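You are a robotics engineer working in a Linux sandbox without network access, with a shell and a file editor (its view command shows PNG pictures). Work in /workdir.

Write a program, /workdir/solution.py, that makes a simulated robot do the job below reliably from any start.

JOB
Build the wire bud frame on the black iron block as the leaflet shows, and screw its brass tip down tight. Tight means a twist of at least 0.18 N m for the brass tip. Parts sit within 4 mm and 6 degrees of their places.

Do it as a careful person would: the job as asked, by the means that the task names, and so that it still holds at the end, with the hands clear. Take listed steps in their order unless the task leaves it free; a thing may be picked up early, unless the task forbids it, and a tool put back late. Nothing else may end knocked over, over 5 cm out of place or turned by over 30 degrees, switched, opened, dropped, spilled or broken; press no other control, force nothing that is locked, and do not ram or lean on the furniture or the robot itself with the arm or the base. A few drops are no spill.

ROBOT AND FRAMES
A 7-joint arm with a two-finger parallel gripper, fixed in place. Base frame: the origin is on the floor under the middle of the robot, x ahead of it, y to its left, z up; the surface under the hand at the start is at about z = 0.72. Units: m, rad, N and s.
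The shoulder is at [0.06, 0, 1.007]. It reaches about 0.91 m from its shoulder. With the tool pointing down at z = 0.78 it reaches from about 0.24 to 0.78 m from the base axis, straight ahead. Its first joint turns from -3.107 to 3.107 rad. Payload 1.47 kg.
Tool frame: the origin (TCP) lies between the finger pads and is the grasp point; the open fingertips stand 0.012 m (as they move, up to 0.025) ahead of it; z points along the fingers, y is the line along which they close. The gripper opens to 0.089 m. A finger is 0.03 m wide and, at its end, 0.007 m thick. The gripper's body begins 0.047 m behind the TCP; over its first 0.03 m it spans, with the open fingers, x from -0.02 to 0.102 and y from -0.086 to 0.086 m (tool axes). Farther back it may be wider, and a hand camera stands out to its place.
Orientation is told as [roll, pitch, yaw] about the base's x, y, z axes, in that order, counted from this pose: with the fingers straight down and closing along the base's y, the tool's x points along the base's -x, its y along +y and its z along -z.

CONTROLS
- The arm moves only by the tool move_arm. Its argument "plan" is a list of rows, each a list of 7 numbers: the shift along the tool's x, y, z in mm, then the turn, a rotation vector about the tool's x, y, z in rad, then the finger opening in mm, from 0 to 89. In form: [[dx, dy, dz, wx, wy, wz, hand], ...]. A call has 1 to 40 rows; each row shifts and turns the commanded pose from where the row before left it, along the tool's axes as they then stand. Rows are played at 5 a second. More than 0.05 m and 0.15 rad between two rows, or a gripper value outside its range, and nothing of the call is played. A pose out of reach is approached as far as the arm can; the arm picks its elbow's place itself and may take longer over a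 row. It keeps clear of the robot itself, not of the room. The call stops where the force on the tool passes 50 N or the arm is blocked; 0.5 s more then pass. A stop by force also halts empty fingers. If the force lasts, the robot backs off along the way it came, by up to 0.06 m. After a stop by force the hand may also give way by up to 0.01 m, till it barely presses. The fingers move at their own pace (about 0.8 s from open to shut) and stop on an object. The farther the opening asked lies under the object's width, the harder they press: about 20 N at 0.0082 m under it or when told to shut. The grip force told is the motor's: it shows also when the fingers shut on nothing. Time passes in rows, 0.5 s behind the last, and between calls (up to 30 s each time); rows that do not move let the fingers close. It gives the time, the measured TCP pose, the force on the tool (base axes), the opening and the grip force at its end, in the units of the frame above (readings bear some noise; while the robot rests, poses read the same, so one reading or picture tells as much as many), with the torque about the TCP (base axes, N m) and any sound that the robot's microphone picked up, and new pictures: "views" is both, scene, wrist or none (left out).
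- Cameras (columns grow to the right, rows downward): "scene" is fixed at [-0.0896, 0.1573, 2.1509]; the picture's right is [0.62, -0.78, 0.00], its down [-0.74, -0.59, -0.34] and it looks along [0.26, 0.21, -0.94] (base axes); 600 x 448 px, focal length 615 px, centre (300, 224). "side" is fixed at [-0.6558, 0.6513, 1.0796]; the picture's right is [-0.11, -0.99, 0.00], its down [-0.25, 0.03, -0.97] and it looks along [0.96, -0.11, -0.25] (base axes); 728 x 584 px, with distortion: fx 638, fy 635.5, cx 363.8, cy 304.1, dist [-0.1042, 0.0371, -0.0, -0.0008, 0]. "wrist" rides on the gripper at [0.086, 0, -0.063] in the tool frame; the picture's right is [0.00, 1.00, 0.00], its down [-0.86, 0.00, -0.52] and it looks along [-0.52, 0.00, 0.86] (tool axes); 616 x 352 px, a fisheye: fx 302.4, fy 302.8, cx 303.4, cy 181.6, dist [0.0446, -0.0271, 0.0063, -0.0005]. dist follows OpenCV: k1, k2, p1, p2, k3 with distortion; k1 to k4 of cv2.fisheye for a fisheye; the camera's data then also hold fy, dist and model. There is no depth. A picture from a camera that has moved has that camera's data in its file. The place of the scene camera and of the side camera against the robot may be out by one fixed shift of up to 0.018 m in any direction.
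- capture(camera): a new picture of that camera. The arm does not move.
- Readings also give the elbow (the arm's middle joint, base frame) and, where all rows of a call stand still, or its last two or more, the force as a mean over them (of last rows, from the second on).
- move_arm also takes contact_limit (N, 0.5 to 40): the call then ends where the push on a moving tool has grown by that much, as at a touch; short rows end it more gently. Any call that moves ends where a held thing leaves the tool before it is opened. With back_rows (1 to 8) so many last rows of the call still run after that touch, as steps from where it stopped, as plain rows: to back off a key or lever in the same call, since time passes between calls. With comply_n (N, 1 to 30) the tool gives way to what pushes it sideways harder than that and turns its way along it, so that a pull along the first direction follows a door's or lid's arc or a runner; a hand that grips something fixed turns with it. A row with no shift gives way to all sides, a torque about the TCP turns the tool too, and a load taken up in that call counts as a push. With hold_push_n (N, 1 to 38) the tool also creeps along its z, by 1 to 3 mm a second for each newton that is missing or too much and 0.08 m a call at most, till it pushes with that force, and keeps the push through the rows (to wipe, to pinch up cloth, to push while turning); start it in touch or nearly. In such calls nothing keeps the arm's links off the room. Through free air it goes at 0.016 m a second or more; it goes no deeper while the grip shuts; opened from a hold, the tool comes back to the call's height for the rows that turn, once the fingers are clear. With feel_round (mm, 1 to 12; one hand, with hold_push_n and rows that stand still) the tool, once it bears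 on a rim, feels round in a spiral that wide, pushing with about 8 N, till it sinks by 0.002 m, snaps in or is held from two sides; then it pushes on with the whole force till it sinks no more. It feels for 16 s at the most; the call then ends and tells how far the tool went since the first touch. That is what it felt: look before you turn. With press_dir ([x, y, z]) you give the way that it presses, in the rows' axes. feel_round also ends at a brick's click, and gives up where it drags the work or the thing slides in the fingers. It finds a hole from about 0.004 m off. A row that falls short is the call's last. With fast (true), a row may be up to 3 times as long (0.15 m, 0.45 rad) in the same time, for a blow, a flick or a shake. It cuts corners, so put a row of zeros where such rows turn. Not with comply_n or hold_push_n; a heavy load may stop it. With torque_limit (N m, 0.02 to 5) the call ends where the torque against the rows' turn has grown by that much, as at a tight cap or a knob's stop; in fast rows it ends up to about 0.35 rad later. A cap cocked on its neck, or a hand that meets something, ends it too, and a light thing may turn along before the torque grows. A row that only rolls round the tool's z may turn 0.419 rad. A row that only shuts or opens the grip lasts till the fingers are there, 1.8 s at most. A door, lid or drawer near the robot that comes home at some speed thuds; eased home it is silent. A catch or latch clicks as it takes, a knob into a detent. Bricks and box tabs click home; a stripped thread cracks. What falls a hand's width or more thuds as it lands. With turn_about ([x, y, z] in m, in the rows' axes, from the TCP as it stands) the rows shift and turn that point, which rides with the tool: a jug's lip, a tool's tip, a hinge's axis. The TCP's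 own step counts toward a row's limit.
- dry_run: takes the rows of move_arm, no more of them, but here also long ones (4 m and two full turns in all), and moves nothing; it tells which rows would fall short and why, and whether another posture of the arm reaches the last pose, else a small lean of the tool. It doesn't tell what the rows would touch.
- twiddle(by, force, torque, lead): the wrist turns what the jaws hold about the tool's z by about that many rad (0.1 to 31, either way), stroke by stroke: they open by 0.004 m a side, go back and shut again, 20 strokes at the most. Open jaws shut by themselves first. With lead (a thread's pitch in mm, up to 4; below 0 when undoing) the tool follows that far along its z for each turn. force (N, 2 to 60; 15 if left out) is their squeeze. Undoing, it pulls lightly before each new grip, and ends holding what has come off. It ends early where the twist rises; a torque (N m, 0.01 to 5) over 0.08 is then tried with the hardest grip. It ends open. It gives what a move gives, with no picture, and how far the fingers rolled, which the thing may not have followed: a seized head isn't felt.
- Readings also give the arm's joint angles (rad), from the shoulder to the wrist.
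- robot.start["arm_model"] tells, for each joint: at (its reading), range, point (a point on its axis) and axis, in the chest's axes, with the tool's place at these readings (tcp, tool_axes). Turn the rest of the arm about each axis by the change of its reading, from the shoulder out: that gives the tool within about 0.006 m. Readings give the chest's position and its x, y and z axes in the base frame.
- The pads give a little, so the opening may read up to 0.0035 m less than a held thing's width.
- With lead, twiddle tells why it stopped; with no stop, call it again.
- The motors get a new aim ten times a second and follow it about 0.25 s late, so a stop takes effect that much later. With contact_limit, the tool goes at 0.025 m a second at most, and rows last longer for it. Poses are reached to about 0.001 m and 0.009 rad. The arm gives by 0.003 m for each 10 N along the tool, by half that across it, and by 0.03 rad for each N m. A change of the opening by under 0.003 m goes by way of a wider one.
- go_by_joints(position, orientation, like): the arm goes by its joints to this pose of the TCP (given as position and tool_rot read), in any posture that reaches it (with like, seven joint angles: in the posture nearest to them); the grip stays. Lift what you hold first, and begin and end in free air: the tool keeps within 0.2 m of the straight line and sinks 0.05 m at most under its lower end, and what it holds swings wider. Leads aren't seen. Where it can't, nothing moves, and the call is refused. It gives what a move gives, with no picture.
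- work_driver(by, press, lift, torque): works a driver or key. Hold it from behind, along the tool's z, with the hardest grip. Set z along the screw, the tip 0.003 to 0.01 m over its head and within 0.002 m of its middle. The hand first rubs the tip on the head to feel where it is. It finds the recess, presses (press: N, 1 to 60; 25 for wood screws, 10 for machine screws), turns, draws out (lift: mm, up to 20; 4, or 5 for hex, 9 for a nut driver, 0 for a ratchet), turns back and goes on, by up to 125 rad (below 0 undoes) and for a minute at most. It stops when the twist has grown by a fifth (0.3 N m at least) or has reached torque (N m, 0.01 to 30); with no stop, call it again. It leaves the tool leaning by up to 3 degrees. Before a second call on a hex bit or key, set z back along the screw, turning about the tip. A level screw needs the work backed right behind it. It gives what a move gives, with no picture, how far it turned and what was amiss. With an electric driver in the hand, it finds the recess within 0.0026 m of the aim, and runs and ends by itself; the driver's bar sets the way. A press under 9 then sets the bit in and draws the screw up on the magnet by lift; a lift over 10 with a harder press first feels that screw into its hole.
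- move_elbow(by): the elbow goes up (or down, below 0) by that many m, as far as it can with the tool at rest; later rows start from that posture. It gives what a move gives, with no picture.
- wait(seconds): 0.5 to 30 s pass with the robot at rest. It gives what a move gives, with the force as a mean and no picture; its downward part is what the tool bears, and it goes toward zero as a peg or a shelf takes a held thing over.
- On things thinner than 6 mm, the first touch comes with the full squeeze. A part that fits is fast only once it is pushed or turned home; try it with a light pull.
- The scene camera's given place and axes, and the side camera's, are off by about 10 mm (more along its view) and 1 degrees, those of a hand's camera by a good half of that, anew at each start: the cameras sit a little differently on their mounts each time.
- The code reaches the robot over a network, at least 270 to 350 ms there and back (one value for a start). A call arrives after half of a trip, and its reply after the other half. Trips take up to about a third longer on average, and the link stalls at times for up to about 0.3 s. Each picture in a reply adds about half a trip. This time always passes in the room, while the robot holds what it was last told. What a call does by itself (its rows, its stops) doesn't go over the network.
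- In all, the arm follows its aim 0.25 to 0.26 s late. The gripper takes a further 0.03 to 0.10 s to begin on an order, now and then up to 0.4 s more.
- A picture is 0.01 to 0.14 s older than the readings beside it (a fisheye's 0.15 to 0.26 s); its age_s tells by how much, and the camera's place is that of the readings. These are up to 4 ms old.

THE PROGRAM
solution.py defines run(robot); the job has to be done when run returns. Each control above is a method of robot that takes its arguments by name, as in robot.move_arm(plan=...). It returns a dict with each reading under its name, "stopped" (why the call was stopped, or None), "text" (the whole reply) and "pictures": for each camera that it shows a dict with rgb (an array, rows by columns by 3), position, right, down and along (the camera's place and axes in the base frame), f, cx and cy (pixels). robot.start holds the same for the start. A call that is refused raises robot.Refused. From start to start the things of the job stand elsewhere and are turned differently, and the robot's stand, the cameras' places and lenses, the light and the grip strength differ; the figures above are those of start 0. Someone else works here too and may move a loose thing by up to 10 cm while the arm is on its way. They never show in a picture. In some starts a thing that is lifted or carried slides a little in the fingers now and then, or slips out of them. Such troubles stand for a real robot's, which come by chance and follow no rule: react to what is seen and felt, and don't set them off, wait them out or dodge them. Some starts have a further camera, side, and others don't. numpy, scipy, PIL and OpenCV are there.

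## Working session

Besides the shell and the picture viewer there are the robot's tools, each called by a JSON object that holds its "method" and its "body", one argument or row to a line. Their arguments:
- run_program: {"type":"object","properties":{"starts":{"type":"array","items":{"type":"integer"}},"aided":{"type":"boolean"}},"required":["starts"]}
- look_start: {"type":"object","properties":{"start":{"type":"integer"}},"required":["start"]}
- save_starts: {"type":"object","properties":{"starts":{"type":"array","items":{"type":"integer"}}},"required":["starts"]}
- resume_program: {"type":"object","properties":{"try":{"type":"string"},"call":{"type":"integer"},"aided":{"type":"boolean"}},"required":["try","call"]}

Start 0 reads:
time_s: 0.0
position: [0.1317, 0.4377, 1.0124]
tool_rot: [0.0, 0.0, 0.0]
wrist_force: [-0.4, 0.0, -0.1]
ft_torque: [0.02, 0.0, -0.02]
finger_gap: 0.0887
grasp_force: 0.0
joint angles: [1.368, -0.113, 0.038, 2.035, 0.005, 1.22, -1.737]
elbow: [0.0603, 0.0166, 1.309]
chest position: [-0.0001, 0.0001, 1.007]
chest axes: [[1.0, -0.0002, 0.0], [0.0002, 1.0, 0.0], [0.0, 0.0, 1.0]]
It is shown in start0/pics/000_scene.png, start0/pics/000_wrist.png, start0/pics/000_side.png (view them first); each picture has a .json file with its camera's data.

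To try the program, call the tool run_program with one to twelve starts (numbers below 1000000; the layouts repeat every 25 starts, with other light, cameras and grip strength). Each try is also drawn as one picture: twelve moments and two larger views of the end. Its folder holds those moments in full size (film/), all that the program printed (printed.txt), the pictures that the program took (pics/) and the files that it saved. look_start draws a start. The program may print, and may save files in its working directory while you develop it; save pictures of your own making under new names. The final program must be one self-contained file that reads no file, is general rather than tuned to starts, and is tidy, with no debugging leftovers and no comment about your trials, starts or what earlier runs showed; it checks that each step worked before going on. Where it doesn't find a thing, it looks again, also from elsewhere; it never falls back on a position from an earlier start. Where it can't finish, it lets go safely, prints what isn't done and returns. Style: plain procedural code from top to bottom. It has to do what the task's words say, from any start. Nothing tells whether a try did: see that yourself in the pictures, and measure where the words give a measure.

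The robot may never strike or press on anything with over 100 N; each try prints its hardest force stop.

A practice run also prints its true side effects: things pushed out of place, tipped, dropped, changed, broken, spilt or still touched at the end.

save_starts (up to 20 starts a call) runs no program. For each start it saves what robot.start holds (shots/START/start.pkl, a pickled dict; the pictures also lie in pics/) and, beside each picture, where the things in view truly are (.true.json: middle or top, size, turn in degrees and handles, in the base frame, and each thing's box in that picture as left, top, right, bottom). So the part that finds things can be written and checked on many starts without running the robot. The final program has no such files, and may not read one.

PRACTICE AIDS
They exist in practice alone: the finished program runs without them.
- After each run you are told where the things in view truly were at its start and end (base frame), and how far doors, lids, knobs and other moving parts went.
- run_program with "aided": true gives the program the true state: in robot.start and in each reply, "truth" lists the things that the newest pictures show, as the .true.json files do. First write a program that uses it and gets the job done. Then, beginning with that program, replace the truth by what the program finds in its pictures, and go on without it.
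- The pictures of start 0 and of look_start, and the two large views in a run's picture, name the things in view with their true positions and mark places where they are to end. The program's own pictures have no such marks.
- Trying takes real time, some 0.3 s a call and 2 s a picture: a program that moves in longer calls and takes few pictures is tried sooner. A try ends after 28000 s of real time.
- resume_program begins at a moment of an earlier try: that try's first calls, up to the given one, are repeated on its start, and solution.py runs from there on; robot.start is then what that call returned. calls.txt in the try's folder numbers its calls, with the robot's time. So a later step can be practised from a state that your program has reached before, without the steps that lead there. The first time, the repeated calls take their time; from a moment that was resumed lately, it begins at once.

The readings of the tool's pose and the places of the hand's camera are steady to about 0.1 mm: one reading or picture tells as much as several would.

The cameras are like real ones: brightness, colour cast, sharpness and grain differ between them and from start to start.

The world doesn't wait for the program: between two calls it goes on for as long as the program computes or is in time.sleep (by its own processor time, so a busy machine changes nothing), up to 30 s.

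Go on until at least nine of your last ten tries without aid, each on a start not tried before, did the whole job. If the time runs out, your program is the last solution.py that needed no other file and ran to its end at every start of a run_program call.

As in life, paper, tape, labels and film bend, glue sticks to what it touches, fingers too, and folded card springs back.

```bash
cd /workdir; ls -laR . | head -50; cat start0/pics/*.json; nproc; free -g; python3 -c "import cv2, numpy, scipy; print(cv2.__version__, numpy.__version__, scipy.__version__)"
```

```text
.:
total 16
drwxr-xr-x  4 agent agent 4096 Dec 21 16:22 .
drwxr-xr-x 22 root  root  4096 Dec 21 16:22 ..
drwxr-xr-x  2 agent agent 4096 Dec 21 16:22 pics
drwxr-xr-x  3 agent agent 4096 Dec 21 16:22 start0

./pics:
total 8
drwxr-xr-x 2 agent agent 4096 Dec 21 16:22 .
drwxr-xr-x 4 agent agent 4096 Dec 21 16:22 ..

./start0:
total 12
drwxr-xr-x 3 agent agent 4096 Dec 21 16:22 .
drwxr-xr-x 4 agent agent 4096 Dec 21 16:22 ..
drwxr-xr-x 2 agent agent 4096 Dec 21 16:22 pics

./start0/pics:
total 1320
drwxr-xr-x 2 agent agent   4096 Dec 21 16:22 .
drwxr-xr-x 3 agent agent   4096 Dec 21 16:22 ..
-rw-r--r-- 1 agent agent    196 Jan  1  1970 000_scene.json
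-rw-r--r-- 1 agent agent 426916 Jan  1  1970 000_scene.png
-rw-r--r-- 1 agent agent    274 Jan  1  1970 000_side.json
-rw-r--r-- 1 agent agent 577875 Jan  1  1970 000_side.png
-rw-r--r-- 1 agent agent    270 Jan  1  1970 000_wrist.json
-rw-r--r-- 1 agent agent 318060 Jan  1  1970 000_wrist.png
{"position": [-0.0896, 0.1573, 2.1509], "right": [0.6231, -0.7822, 0.0], "down": [-0.7364, -0.5866, -0.3371], "along": [0.2637, 0.21, -0.9415], "f": 615.4, "cx": 300.0, "cy": 224.0, "age_s": 0.05}{"position": [-0.6558, 0.6513, 1.0796], "right": [-0.1096, -0.994, 0.0], "down": [-0.2511, 0.0277, -0.9676], "along": [0.9617, -0.106, -0.2527], "f": 638.0, "cx": 363.8, "cy": 304.1, "fy": 635.5, "dist": [-0.1042, 0.0371, -0.0, -0.0008, 0], "model": "radial", "age_s": 0.09}{"position": [0.0461, 0.437, 1.075], "right": [0.0006, 1.0, 0.0021], "down": [0.8558, -0.0016, 0.5173], "along": [0.5173, 0.0015, -0.8558], "f": 302.4, "cx": 303.4, "cy": 181.6, "fy": 302.8, "dist": [0.0446, -0.0271, 0.0063, -0.0005], "model": "fisheye", "age_s": 0.179}2
               total        used        free      shared  buff/cache   available
Mem:               3           0           3           0           0           3
Swap:              0           0           0
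4.12.0 2.3.5 1.16.1
```

View /workdir/start0/pics/000_scene.png

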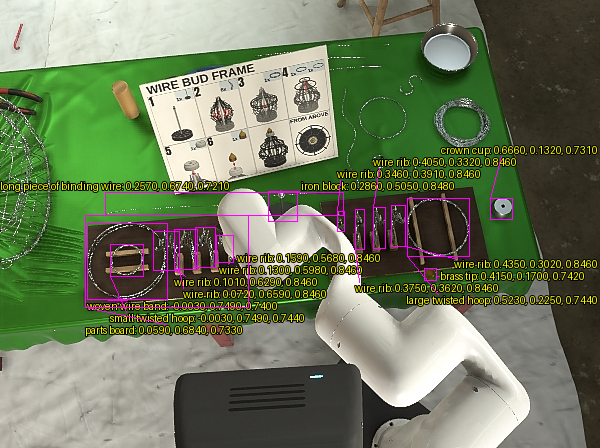

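View /workdir/start0/pics/000_wrist.png

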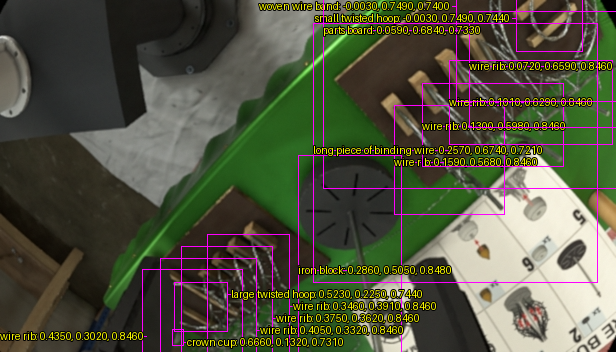

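View /workdir/start0/pics/000_side.png

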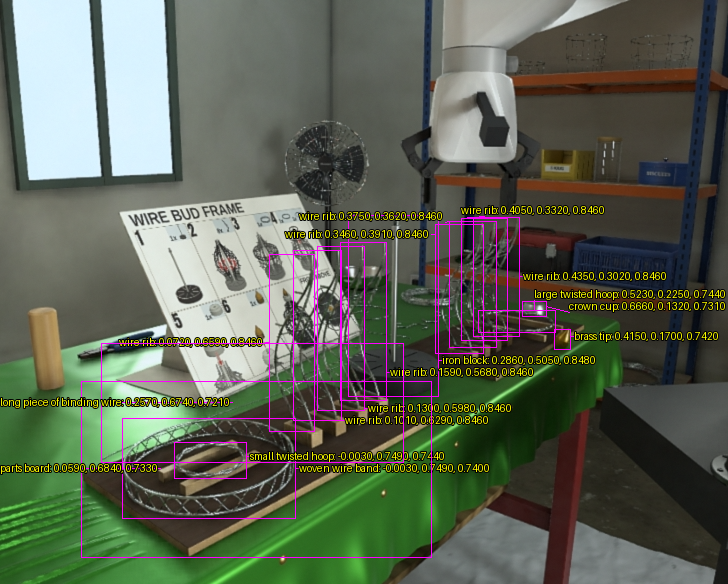

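{"method": "save_starts", "body": {
  "starts": [0,1,2,3,4,5,6,7,8,9,10,11,12,13,14,15,16,17,18,19]
}}

```text
shots/0: start.pkl, pics/000_scene.true.json, pics/000_wrist.true.json, pics/000_side.true.json
shots/1: start.pkl, pics/000_scene.true.json, pics/000_wrist.true.json, pics/000_side.true.json
shots/2: start.pkl, pics/000_scene.true.json, pics/000_wrist.true.json, pics/000_side.true.json
shots/3: start.pkl, pics/000_scene.true.json, pics/000_wrist.true.json, pics/000_side.true.json
shots/4: start.pkl, pics/000_scene.true.json, pics/000_wrist.true.json, pics/000_side.true.json
shots/5: start.pkl, pics/000_scene.true.json, pics/000_wrist.true.json, pics/000_side.true.json
shots/6: start.pkl, pics/000_scene.true.json, pics/000_wrist.true.json, pics/000_side.true.json
shots/7: start.pkl, pics/000_scene.true.json, pics/000_wrist.true.json, pics/000_side.true.json
shots/8: start.pkl, pics/000_scene.true.json, pics/000_wrist.true.json, pics/000_side.true.json
shots/9: start.pkl, pics/000_scene.true.json, pics/000_wrist.true.json, pics/000_side.true.json
shots/10: start.pkl, pics/000_scene.true.json, pics/000_wrist.true.json, pics/000_side.true.json
shots/11: start.pkl, pics/000_scene.true.json, pics/000_wrist.true.json, pics/000_side.true.json
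shots/12: start.pkl, pics/000_scene.true.json, pics/000_wrist.true.json, pics/000_side.true.json
shots/13: start.pkl, pics/000_scene.true.json, pics/000_wrist.true.json, pics/000_side.true.json
shots/14: start.pkl, pics/000_scene.true.json, pics/000_wrist.true.json, pics/000_side.true.json
shots/15: start.pkl, pics/000_scene.true.json, pics/000_wrist.true.json, pics/000_side.true.json
shots/16: start.pkl, pics/000_scene.true.json, pics/000_wrist.true.json, pics/000_side.true.json
shots/17: start.pkl, pics/000_scene.true.json, pics/000_wrist.true.json, pics/000_side.true.json
shots/18: start.pkl, pics/000_scene.true.json, pics/000_wrist.true.json, pics/000_side.true.json
shots/19: start.pkl, pics/000_scene.true.json, pics/000_wrist.true.json, pics/000_side.true.json
```

```bash
cd /workdir; ls shots shots/0 shots/0/pics; cat shots/0/pics/*scene*.true.json; python3 -c "
import pickle
d=pickle.load(open('shots/0/start.pkl','rb'))
for k,v in d.items():
    if k!='pictures': print(k,v)
"
```

```text
shots:
0
1
10
11
12
13
14
15
16
17
18
19
2
3
4
5
6
7
8
9

shots/0:
pics
start.pkl

shots/0/pics:
000_scene.json
000_scene.png
000_scene.true.json
000_side.json
000_side.png
000_side.true.json
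000_wrist.json
000_wrist.png
000_wrist.true.json
{"time_s": 0.0, "things": [{"name": "iron block", "centre": [0.286, 0.505, 0.848], "size": [0.14, 0.14, 0.257], "yaw": -48.0, "tilt": 0, "foot_top_z": [0.72, 0.977], "box": [268, 191, 297, 221]}, {"name": "wire rib", "centre": [0.159, 0.568, 0.846], "size": [0.087, 0.003, 0.234], "yaw": 44.0, "tilt": 2, "foot_top_z": [0.729, 0.963], "box": [216, 235, 233, 262]}, {"name": "wire rib", "centre": [0.13, 0.598, 0.846], "size": [0.087, 0.003, 0.234], "yaw": 44.0, "tilt": 2, "foot_top_z": [0.729, 0.963], "box": [195, 227, 215, 267]}, {"name": "wire rib", "centre": [0.101, 0.629, 0.846], "size": [0.087, 0.003, 0.234], "yaw": 44.0, "tilt": 2, "foot_top_z": [0.729, 0.963], "box": [174, 229, 197, 269]}, {"name": "wire rib", "centre": [0.072, 0.659, 0.846], "size": [0.087, 0.003, 0.234], "yaw": 44.0, "tilt": 2, "foot_top_z": [0.729, 0.963], "box": [153, 231, 179, 270]}, {"name": "wire rib", "centre": [0.346, 0.391, 0.846], "size": [0.087, 0.003, 0.234], "yaw": 45.0, "tilt": 2, "foot_top_z": [0.729, 0.963], "box": [337, 211, 344, 231]}, {"name": "wire rib", "centre": [0.375, 0.362, 0.846], "size": [0.087, 0.003, 0.234], "yaw": 45.0, "tilt": 2, "foot_top_z": [0.729, 0.963], "box": [355, 209, 364, 249]}, {"name": "wire rib", "centre": [0.405, 0.332, 0.846], "size": [0.087, 0.003, 0.234], "yaw": 45.0, "tilt": 2, "foot_top_z": [0.729, 0.963], "box": [373, 207, 385, 248]}, {"name": "wire rib", "centre": [0.435, 0.302, 0.846], "size": [0.087, 0.003, 0.234], "yaw": 45.0, "tilt": 2, "foot_top_z": [0.729, 0.963], "box": [391, 205, 405, 246]}, {"name": "woven wire band", "centre": [-0.003, 0.749, 0.74], "size": [0.184, 0.184, 0.023], "yaw": -46.0, "tilt": 0, "foot_top_z": [0.728, 0.752], "box": [87, 223, 167, 299]}, {"name": "large twisted hoop",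 "centre": [0.523, 0.225, 0.744], "size": [0.151, 0.151, 0.007], "yaw": -45.0, "tilt": 0, "foot_top_z": [0.74, 0.747], "box": [407, 198, 469, 256]}, {"name": "small twisted hoop", "centre": [-0.003, 0.749, 0.744], "size": [0.079, 0.079, 0.007], "yaw": -46.0, "tilt": 0, "foot_top_z": [0.74, 0.747], "box": [110, 244, 143, 276]}, {"name": "crown cup", "centre": [0.666, 0.132, 0.731], "size": [0.05, 0.05, 0.022], "yaw": 139.0, "tilt": 0, "foot_top_z": [0.72, 0.742], "box": [490, 198, 512, 219]}, {"name": "brass tip", "centre": [0.415, 0.17, 0.742], "size": [0.026, 0.026, 0.036], "yaw": -37.0, "tilt": 24, "foot_top_z": [0.719, 0.764], "box": [424, 268, 436, 280]}, {"name": "parts board", "centre": [0.059, 0.684, 0.733], "size": [0.38, 0.2, 0.027], "yaw": -46.0, "tilt": 0, "foot_top_z": [0.72, 0.747], "box": [85, 215, 248, 307]}, {"name": "long piece of binding wire", "centre": [0.257, 0.674, 0.721], "corners": [[0.048, 0.882, 0.721], [0.048, 0.882, 0.721], [0.461, 0.46, 0.721], [0.461, 0.46, 0.721]], "top_z": 0.721, "box": [105, 192, 343, 215]}]}stopped None
text time_s: 0.0
position: [0.1317, 0.4377, 1.0124]
tool_rot: [0.0, 0.0, 0.0]
wrist_force: [-0.4, 0.0, -0.1]
ft_torque: [0.02, 0.0, -0.02]
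finger_gap: 0.0887
grasp_force: 0.0
joint angles: [1.368, -0.113, 0.038, 2.035, 0.005, 1.22, -1.737]
elbow: [0.0603, 0.0166, 1.309]
chest position: [-0.0001, 0.0001, 1.007]
chest axes: [[1.0, -0.0002, 0.0], [0.0002, 1.0, 0.0], [0.0, 0.0, 1.0]]
time_s 0.0
position [0.1317, 0.4377, 1.0124]
tool_rot [0.0, 0.0, 0.0]
wrist_force [-0.4, 0.0, -0.1]
ft_torque [0.02, 0.0, -0.02]
finger_gap 0.0887
grasp_force 0.0
joint angles [1.368, -0.113, 0.038, 2.035, 0.005, 1.22, -1.737]
elbow [0.0603, 0.0166, 1.309]
chest position [-0.0001, 0.0001, 1.007]
chest axes [[1.0, -0.0002, 0.0], [0.0002, 1.0, 0.0], [0.0, 0.0, 1.0]]
arm_model {'at': [1.36904, -0.11275, 0.03787, 2.03436, 0.00454, 1.21999, -1.73625], 'range': [[-3.05433, 3.05433], [-2.02458, 2.05949], [-3.05433, 3.05433], [-0.05236, 3.15905], [-3.05433, 3.05433], [-1.65806, 3.10669], [-3.05433, 3.05433]], 'point': [[0.06, 0.0, 0.0], [0.06, 0.0, 0.0], [0.0534, -0.0323, 0.2911], [0.0619, 0.0192, 0.297], [0.119, 0.3627, 0.2521], [0.119, 0.3627, 0.2521], [0.1315, 0.4377, 0.1551]], 'axis': [[0.0, 0.0, 1.0], [-0.9797, 0.2005, 0.0], [-0.0226, -0.1103, 0.9936], [-0.9866, 0.1634, -0.0043], [0.1549, 0.9263, -0.3436], [-0.9863, 0.1649, 0.0], [0.0001, 0.0001, -1.0]], 'slides': [False, False, False, False, False, False, False], 'tcp': [0.1315, 0.4377, 0.0053], 'tool_axes': [[-1.0, 0.0002, -0.0001], [0.0002, 1.0, 0.0001], [0.0001, 0.0001, -1.0]]}
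```

```bash
cd /workdir; mkdir -p v; python3 -c "
import cv2,numpy as np
im=cv2.imread('shots/0/pics/000_scene.png')
cv2.imwrite('v/a.png',cv2.resize(im[35:205,130:340],None,fx=6,fy=6,interpolation=cv2.INTER_CUBIC))
im=cv2.imread('shots/0/pics/000_side.png')
cv2.imwrite('v/b.png',cv2.resize(im[180:560,70:600],None,fx=2.7,fy=2.7,interpolation=cv2.INTER_CUBIC))
"
python3 - <<'E'
import json,pickle
for s in range(20):
    d=pickle.load(open(f'/workdir/shots/{s}/start.pkl','rb'))
    th={}
    L=[]
    for c in d['pictures']:
        for t in json.load(open(f'/workdir/shots/{s}/pics/000_{c}.true.json'))['things']:
            k=(t['name'],tuple(t['centre']))
            th[k]=t
    print(s,d['position'],d['tool_rot'],list(d['pictures']),d['pictures']['scene']['position'])
    print('    ','; '.join(f"{k[0][:9]} {k[1][0]:.3f},{k[1][1]:.3f},{k[1][2]:.3f} y{t.get('yaw')} t{t.get('tilt')}" for k,t in th.items() if 'rib' not in k[0]))
E
```

```text
0 [0.1317, 0.4377, 1.0124] [0.0, 0.0, 0.0] ['scene', 'wrist', 'side'] [-0.0896  0.1573  2.1509]
     iron bloc 0.286,0.505,0.848 y-48.0 t0; woven wir -0.003,0.749,0.740 y-46.0 t0; large twi 0.523,0.225,0.744 y-45.0 t0; small twi -0.003,0.749,0.744 y-46.0 t0; crown cup 0.666,0.132,0.731 y139.0 t0; brass tip 0.415,0.170,0.742 y-37.0 t24; parts boa 0.059,0.684,0.733 y-46.0 t0; long piec 0.257,0.674,0.721 yNone tNone
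1 [0.4129, 0.2708, 1.0247] [0.0, 0.0, 0.0] ['scene', 'wrist', 'side'] [ 0.3318 -0.004   1.787 ]
     iron bloc 0.463,0.337,0.848 y-54.0 t0; woven wir 0.184,0.627,0.740 y-46.0 t0; large twi 0.741,0.061,0.744 y-47.0 t0; small twi 0.184,0.627,0.744 y-46.0 t0; crown cup 0.734,0.068,0.740 y-47.0 t0; brass tip 0.751,0.338,0.738 y-162.0 t0; long piec 0.469,0.533,0.721 yNone tNone; parts boa 0.687,0.119,0.733 y-47.0 t0
2 [0.3407, -0.2295, 0.9873] [0.0, 0.0, 0.0] ['scene', 'wrist', 'side'] [ 0.5985 -0.3574  2.2275]
     iron bloc 0.661,-0.025,0.848 y-83.0 t0; woven wir 0.633,0.349,0.740 y-90.0 t0; large twi 0.632,-0.397,0.744 y-88.0 t0; small twi 0.633,0.349,0.744 y-90.0 t0; crown cup 0.524,-0.596,0.731 y3.0 t0; brass tip 0.581,-0.525,0.742 y103.0 t24; parts boa 0.629,-0.317,0.733 y-88.0 t0
3 [-0.0777, 0.4898, 1.0638] [0.0, 0.0, 0.0] ['scene', 'wrist', 'side'] [0.027  0.3542 1.844 ]
     iron bloc 0.298,0.452,0.848 y-138.0 t0; woven wir 0.064,0.765,0.740 y-45.0 t0; large twi 0.587,0.218,0.744 y-45.0 t0; small twi 0.064,0.765,0.744 y-45.0 t0; crown cup 0.507,0.455,0.738 y151.0 t13; brass tip 0.763,0.152,0.738 y43.0 t0; parts boa 0.127,0.701,0.733 y-45.0 t0
4 [0.4582, 0.0658, 1.0664] [0.0, 0.0, -0.002] ['scene', 'wrist', 'side'] [0.2784 0.0202 1.8687]
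     iron bloc 0.594,0.020,0.848 y-90.0 t0; woven wir 0.568,0.412,0.740 y-92.0 t0; large twi 0.567,-0.352,0.744 y-91.0 t0; small twi 0.568,0.412,0.744 y-92.0 t0; crown cup 0.580,-0.528,0.731 y-71.0 t0; brass tip 0.460,-0.533,0.738 y49.0 t0; long piec 0.709,0.145,0.721 yNone tNone; parts boa 0.565,0.322,0.733 y-92.0 t0
5 [0.4568, -0.1506, 1.058] [0.0, 0.0, 0.0] ['scene', 'wrist', 'side'] [0.3896 0.1854 1.8062]
     iron bloc 0.632,0.023,0.848 y-1.0 t0; woven wir 0.661,0.401,0.740 y-87.0 t0; large twi 0.676,-0.358,0.744 y-89.0 t0; small twi 0.661,0.401,0.744 y-87.0 t0; crown cup 0.769,-0.118,0.740 y49.0 t0; brass tip 0.590,-0.134,0.747 y97.0 t0; parts boa 0.675,-0.278,0.733 y-89.0 t0
6 [0.3221, 0.3605, 0.99] [0.0, 0.0, 0.0] ['scene', 'wrist', 'side'] [0.1473 0.0567 2.1168]
     iron bloc 0.518,0.400,0.848 y-32.0 t0; woven wir 0.223,0.650,0.740 y-43.0 t0; large twi 0.775,0.095,0.744 y-44.0 t0; small twi 0.223,0.650,0.744 y-43.0 t0; crown cup 0.464,0.260,0.731 y168.0 t0; brass tip 0.731,0.315,0.733 y139.0 t89; parts boa 0.289,0.588,0.733 y-43.0 t0; long piec 0.505,0.568,0.721 yNone tNone
7 [0.318, -0.3837, 1.021] [0.0, 0.0, 0.0] ['scene', 'wrist', 'side'] [0.2191 0.0494 1.8474]
     iron bloc 0.656,-0.031,0.848 y-96.0 t0; woven wir 0.629,0.350,0.740 y-90.0 t0; large twi 0.629,-0.410,0.744 y-90.0 t0; small twi 0.629,0.350,0.744 y-90.0 t0; crown cup 0.599,-0.588,0.731 y56.0 t0; brass tip 0.591,-0.513,0.747 y5.0 t0; parts boa 0.629,-0.330,0.733 y-90.0 t0
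8 [0.1705, 0.4831, 0.9913] [0.0, 0.0, 0.0] ['scene', 'wrist', 'side'] [0.3253 0.1585 1.8548]
     iron bloc 0.561,0.388,0.848 y-47.0 t0; woven wir 0.261,0.618,0.740 y-48.0 t0; large twi 0.805,0.084,0.744 y-45.0 t0; small twi 0.261,0.618,0.744 y-48.0 t0; crown cup 0.539,0.215,0.736 y118.0 t12; brass tip 0.882,-0.057,0.738 y109.0 t0; parts boa 0.322,0.551,0.733 y-48.0 t0
9 [0.4076, 0.2194, 1.08] [0.0, 0.0, 0.0] ['scene', 'wrist', 'side'] [0.189  0.6244 1.815 ]
     iron bloc 0.393,0.474,0.848 y-38.0 t0; woven wir 0.106,0.759,0.740 y-44.0 t0; large twi 0.664,0.225,0.744 y-45.0 t0; small twi 0.106,0.759,0.744 y-44.0 t0; crown cup 0.519,0.198,0.735 y129.0 t13; brass tip 0.567,0.141,0.738 y134.0 t0; parts boa 0.607,0.282,0.733 y-45.0 t0
10 [0.4526, -0.2835, 1.0058] [0.0, 0.0, 0.0] ['scene', 'wrist', 'side'] [ 0.2404 -0.1921  1.8265]
     iron bloc 0.571,0.017,0.848 y-16.0 t0; woven wir 0.584,0.403,0.740 y-92.0 t0; large twi 0.578,-0.385,0.744 y-92.0 t0; small twi 0.584,0.403,0.744 y-92.0 t0; crown cup 0.569,-0.511,0.736 y-64.0 t13; brass tip 0.504,-0.181,0.747 y171.0 t0; parts boa 0.581,-0.305,0.733 y-92.0 t0; wire S-ho 0.750,-0.340,0.722 y75.0 t0
11 [0.2808, 0.3598, 0.9967] [0.0, 0.0, 0.0] ['scene', 'wrist', 'side'] [0.1402 0.0794 2.1614]
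     iron bloc 0.395,0.419,0.848 y-38.0 t0; woven wir 0.127,0.692,0.740 y-45.0 t0; large twi 0.664,0.155,0.744 y-45.0 t0; small twi 0.127,0.692,0.744 y-45.0 t0; crown cup 0.721,0.013,0.731 y58.0 t0; brass tip 0.660,0.351,0.738 y-93.0 t0; long piec 0.399,0.603,0.721 yNone tNone; parts boa 0.190,0.629,0.733 y-45.0 t0
12 [0.1855, 0.3407, 0.9902] [0.0, -0.002, 0.0] ['scene', 'wrist', 'side'] [0.44   0.2207 1.9011]
     iron bloc 0.572,0.298,0.848 y-143.0 t0; woven wir 0.252,0.563,0.740 y-46.0 t0; large twi 0.805,0.013,0.744 y-45.0 t0; small twi 0.252,0.563,0.744 y-46.0 t0; crown cup 0.573,0.071,0.735 y-4.0 t13; brass tip 0.907,-0.136,0.738 y64.0 t0; parts boa 0.315,0.499,0.733 y-46.0 t0
13 [0.4989, -0.19, 0.9747] [0.0, 0.0, 0.0] ['scene', 'wrist', 'side'] [0.4907 0.1046 2.1879]
     iron bloc 0.698,-0.005,0.848 y-90.0 t0; woven wir 0.658,0.409,0.740 y-90.0 t0; large twi 0.679,-0.360,0.744 y-90.0 t0; small twi 0.658,0.409,0.744 y-90.0 t0; crown cup 0.772,-0.214,0.740 y102.0 t0; brass tip 0.564,-0.352,0.738 y146.0 t0; parts boa 0.679,-0.280,0.733 y-90.0 t0; wire S-ho 0.860,-0.260,0.722 y25.0 t0
14 [0.3173, -0.2816, 1.0755] [0.0, 0.0, 0.0] ['scene', 'wrist', 'side'] [0.2319 0.1655 1.8263]
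     iron bloc 0.530,-0.089,0.848 y-17.0 t0; woven wir 0.525,0.306,0.740 y-90.0 t0; large twi 0.525,-0.462,0.744 y-91.0 t0; small twi 0.525,0.306,0.744 y-90.0 t0; crown cup 0.462,-0.632,0.731 y21.0 t0; brass tip 0.603,-0.667,0.738 y-93.0 t0; parts boa 0.526,-0.382,0.733 y-91.0 t0
15 [0.2776, -0.4333, 1.0279] [0.0, 0.0, 0.0] ['scene', 'wrist', 'side'] [ 0.5856 -0.253   1.8726]
     iron bloc 0.487,-0.402,0.848 y-132.0 t0; woven wir 0.753,-0.115,0.740 y-131.0 t0; large twi 0.236,-0.663,0.744 y-134.0 t0; small twi 0.753,-0.115,0.744 y-131.0 t0; crown cup 0.425,-0.580,0.740 y-130.0 t0; brass tip 0.092,-0.773,0.738 y124.0 t0; parts boa 0.291,-0.605,0.733 y-134.0 t0; wire S-ho 0.424,-0.721,0.722 y-20.0 t0
16 [0.3667, 0.3616, 1.0214] [0.0, 0.0, 0.0] ['scene', 'wrist', 'side'] [ 0.2849 -0.0462  2.1912]
     iron bloc 0.483,0.448,0.848 y-42.0 t0; woven wir 0.192,0.698,0.740 y-49.0 t0; large twi 0.735,0.144,0.744 y-46.0 t0; small twi 0.192,0.698,0.744 y-49.0 t0; crown cup 0.662,0.380,0.737 y-172.0 t15; brass tip 0.856,-0.007,0.738 y77.0 t0; long piec 0.469,0.603,0.721 yNone tNone; parts boa 0.251,0.630,0.733 y-49.0 t0
17 [0.2809, -0.2557, 1.0681] [-0.001, 0.0, 0.0] ['scene', 'wrist', 'side'] [ 0.3012 -0.0046  1.8589]
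     iron bloc 0.592,0.025,0.848 y-93.0 t0; woven wir 0.565,0.404,0.740 y-85.0 t0; large twi 0.583,-0.369,0.744 y-91.0 t0; small twi 0.565,0.404,0.744 y-85.0 t0; crown cup 0.510,-0.494,0.736 y-102.0 t14; brass tip 0.673,-0.191,0.747 y-12.0 t0
18 [0.1541, 0.3995, 1.0681] [0.0, 0.0, 0.0] ['scene', 'wrist', 'side'] [0.4733 0.7818 1.8216]
     iron bloc 0.340,0.490,0.848 y-51.0 t0; woven wir 0.046,0.775,0.740 y-47.0 t0; large twi 0.593,0.225,0.744 y-45.0 t0; small twi 0.046,0.775,0.744 y-47.0 t0; crown cup 0.724,0.135,0.731 y-128.0 t0; brass tip 0.443,0.187,0.738 y-176.0 t0
19 [0.459, -0.0611, 1.0417] [0.0, 0.0, 0.0] ['scene', 'wrist', 'side'] [ 0.3504 -0.0227  1.8097]
     iron bloc 0.666,0.063,0.848 y-97.0 t0; woven wir 0.613,0.468,0.740 y-90.0 t0; large twi 0.629,-0.310,0.744 y-90.0 t0; small twi 0.613,0.468,0.744 y-90.0 t0; crown cup 0.740,-0.077,0.737 y-63.0 t16; brass tip 0.500,-0.242,0.738 y65.0 t0; parts boa 0.629,-0.230,0.733 y-90.0 t0
```

View /workdir/v/a.png

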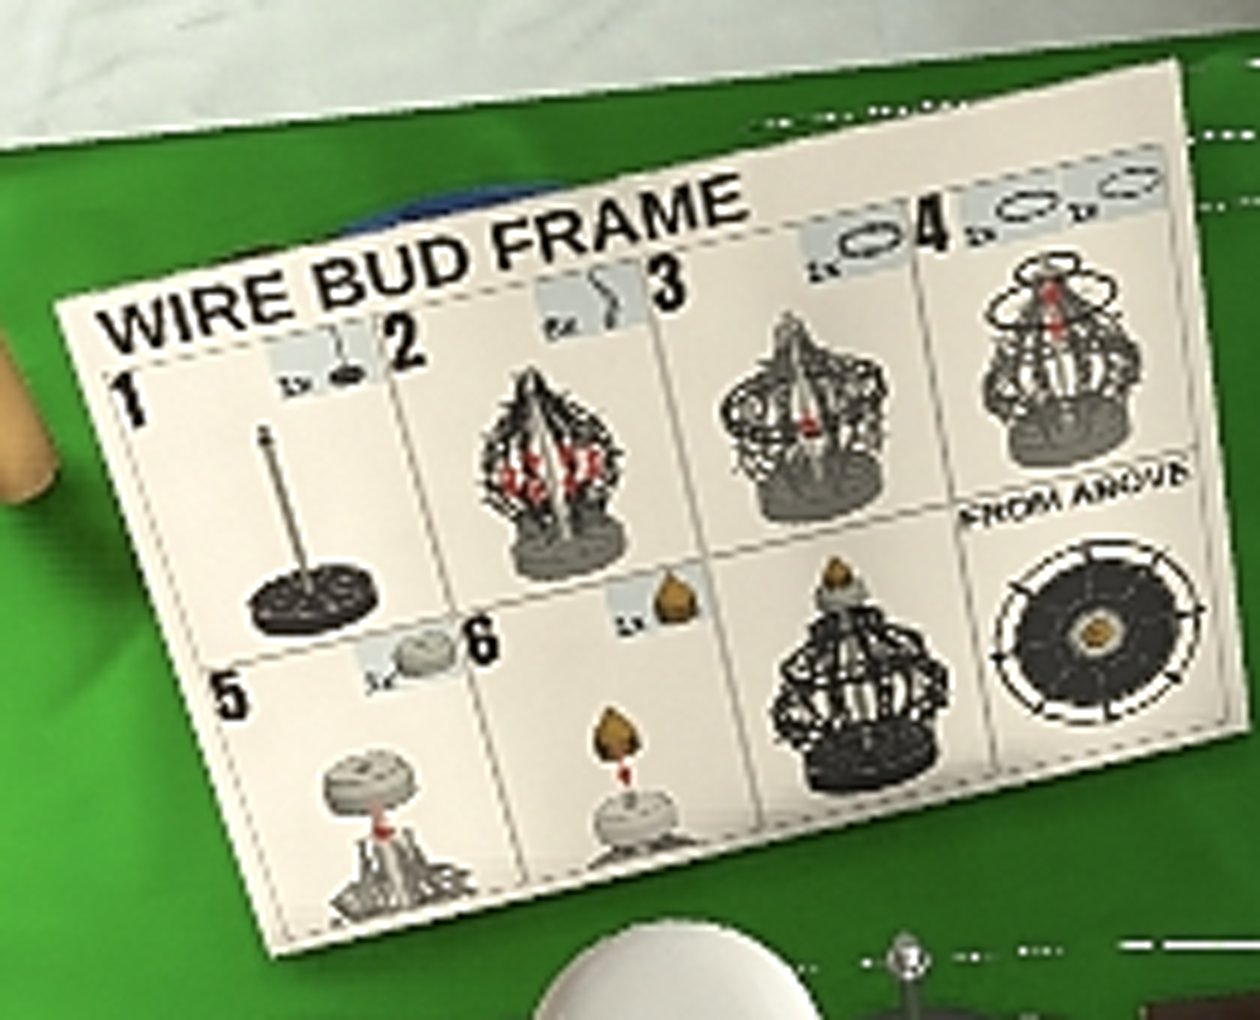

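View /workdir/v/b.png

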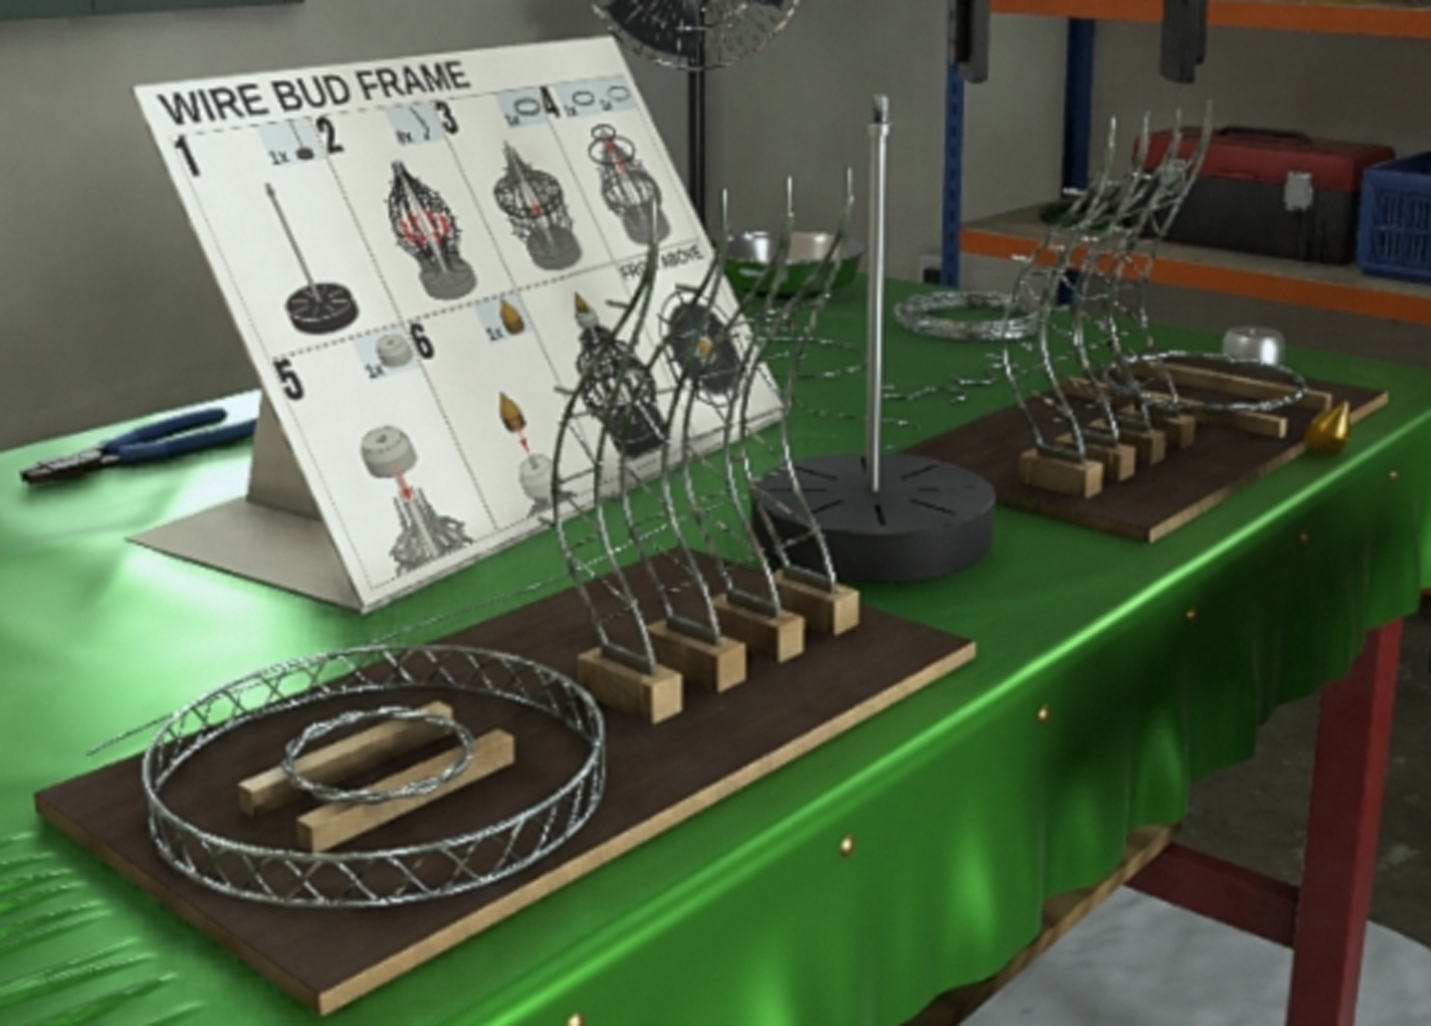

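```bash
cd /workdir; python3 -c "
import cv2,numpy as np
ims=[cv2.imread(f'shots/{s}/pics/000_scene.png') for s in range(1,10)]
print([i.shape for i in ims])
ims=[cv2.resize(i,(600,448)) for i in ims]
cv2.imwrite('v/a.png',np.vstack([np.hstack(ims[i*3:i*3+3]) for i in range(3)]))
ims=[cv2.imread(f'shots/{s}/pics/000_wrist.png') for s in range(0,12)]
print([i.shape for i in ims])
cv2.imwrite('v/b.png',np.vstack([np.hstack(ims[i*3:i*3+3]) for i in range(4)]))
"

```

```text
[(448, 600, 3), (448, 600, 3), (448, 600, 3), (448, 600, 3), (448, 600, 3), (448, 600, 3), (448, 600, 3), (448, 600, 3), (448, 600, 3)]
[(352, 616, 3), (352, 616, 3), (352, 616, 3), (352, 616, 3), (352, 616, 3), (352, 616, 3), (352, 616, 3), (352, 616, 3), (352, 616, 3), (352, 616, 3), (352, 616, 3), (352, 616, 3)]
```

View /workdir/v/a.png

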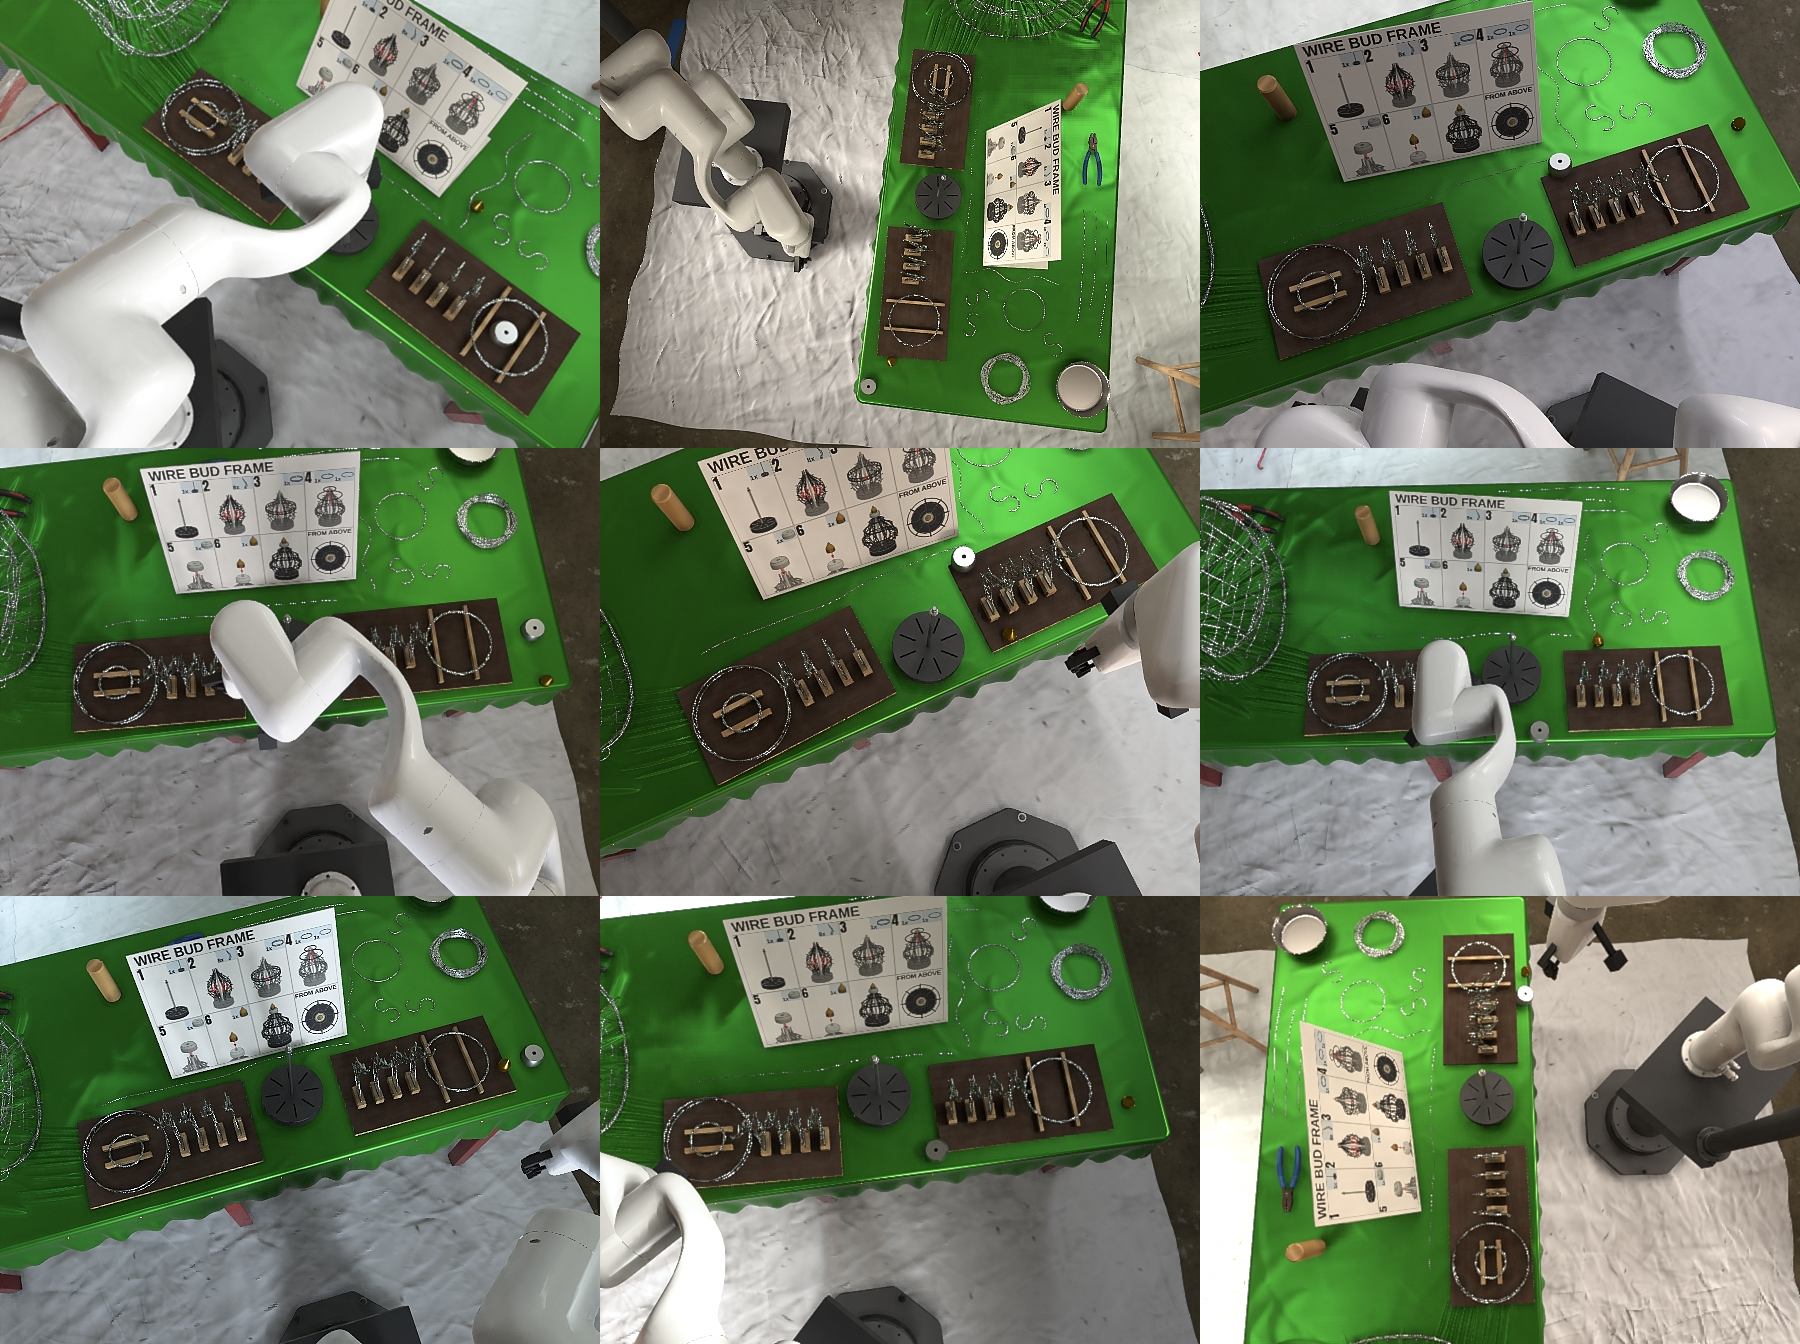

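View /workdir/v/b.png

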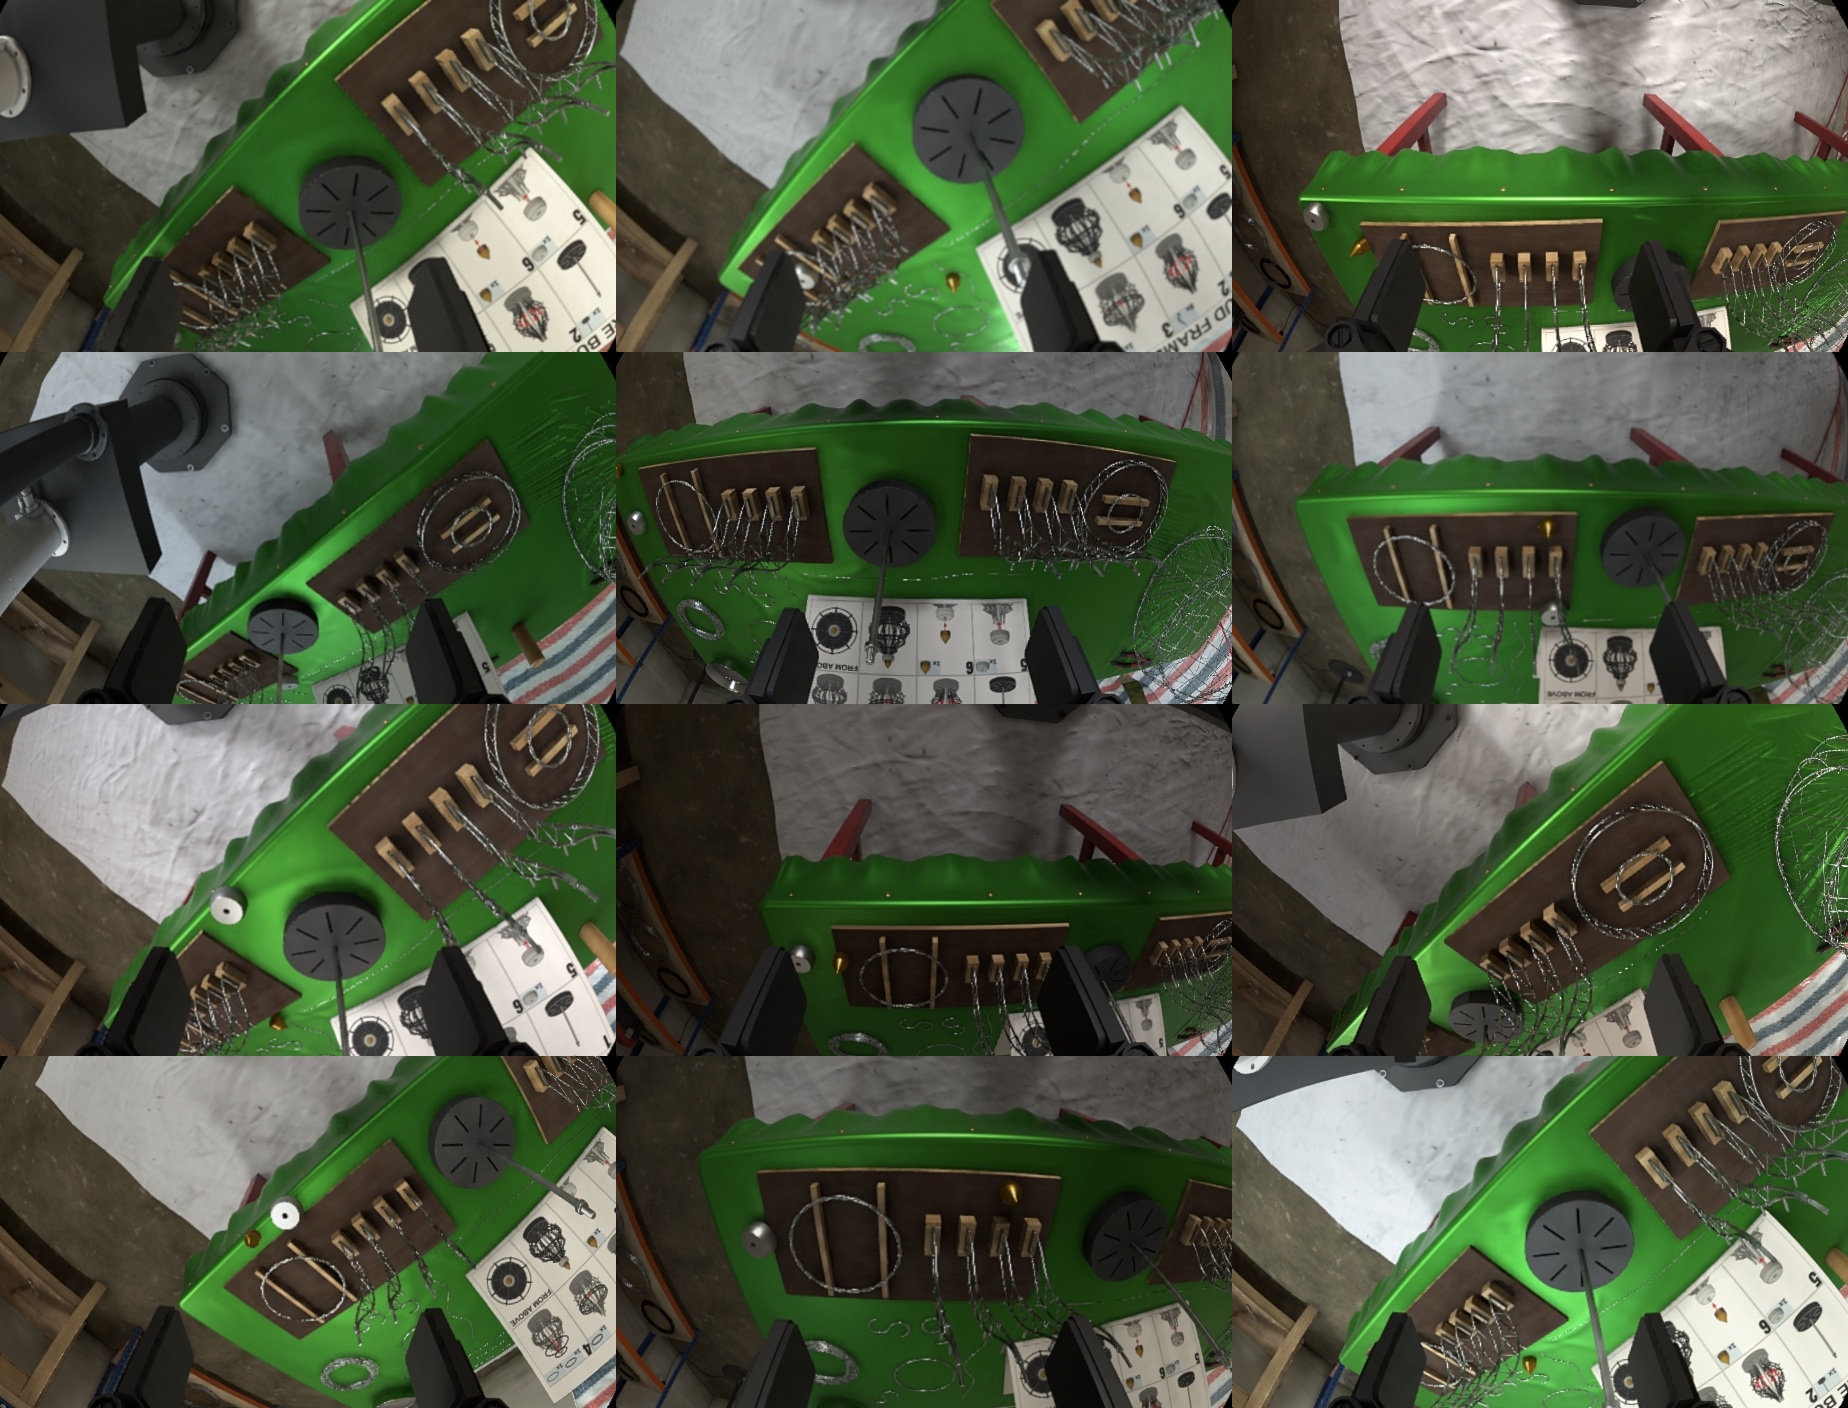

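{"method": "save_starts", "body": {
  "starts": [20,21,22,23,24,25,26,27,28,29,30,31,32,33,34,35,36,37,38,39]
}}

```text
shots/20: start.pkl, pics/000_scene.true.json, pics/000_wrist.true.json, pics/000_side.true.json
shots/21: start.pkl, pics/000_scene.true.json, pics/000_wrist.true.json, pics/000_side.true.json
shots/22: start.pkl, pics/000_scene.true.json, pics/000_wrist.true.json, pics/000_side.true.json
shots/23: start.pkl, pics/000_scene.true.json, pics/000_wrist.true.json, pics/000_side.true.json
shots/24: start.pkl, pics/000_scene.true.json, pics/000_wrist.true.json, pics/000_side.true.json
shots/25: start.pkl, pics/000_scene.true.json, pics/000_wrist.true.json, pics/000_side.true.json
shots/26: start.pkl, pics/000_scene.true.json, pics/000_wrist.true.json, pics/000_side.true.json
shots/27: start.pkl, pics/000_scene.true.json, pics/000_wrist.true.json, pics/000_side.true.json
shots/28: start.pkl, pics/000_scene.true.json, pics/000_wrist.true.json, pics/000_side.true.json
shots/29: start.pkl, pics/000_scene.true.json, pics/000_wrist.true.json, pics/000_side.true.json
shots/30: start.pkl, pics/000_scene.true.json, pics/000_wrist.true.json, pics/000_side.true.json
shots/31: start.pkl, pics/000_scene.true.json, pics/000_wrist.true.json, pics/000_side.true.json
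shots/32: start.pkl, pics/000_scene.true.json, pics/000_wrist.true.json, pics/000_side.true.json
shots/33: start.pkl, pics/000_scene.true.json, pics/000_wrist.true.json, pics/000_side.true.json
shots/34: start.pkl, pics/000_scene.true.json, pics/000_wrist.true.json, pics/000_side.true.json
shots/35: start.pkl, pics/000_scene.true.json, pics/000_wrist.true.json, pics/000_side.true.json
shots/36: start.pkl, pics/000_scene.true.json, pics/000_wrist.true.json, pics/000_side.true.json
shots/37: start.pkl, pics/000_scene.true.json, pics/000_wrist.true.json, pics/000_side.true.json
shots/38: start.pkl, pics/000_scene.true.json, pics/000_wrist.true.json, pics/000_side.true.json
shots/39: start.pkl, pics/000_scene.true.json, pics/000_wrist.true.json, pics/000_side.true.json
```

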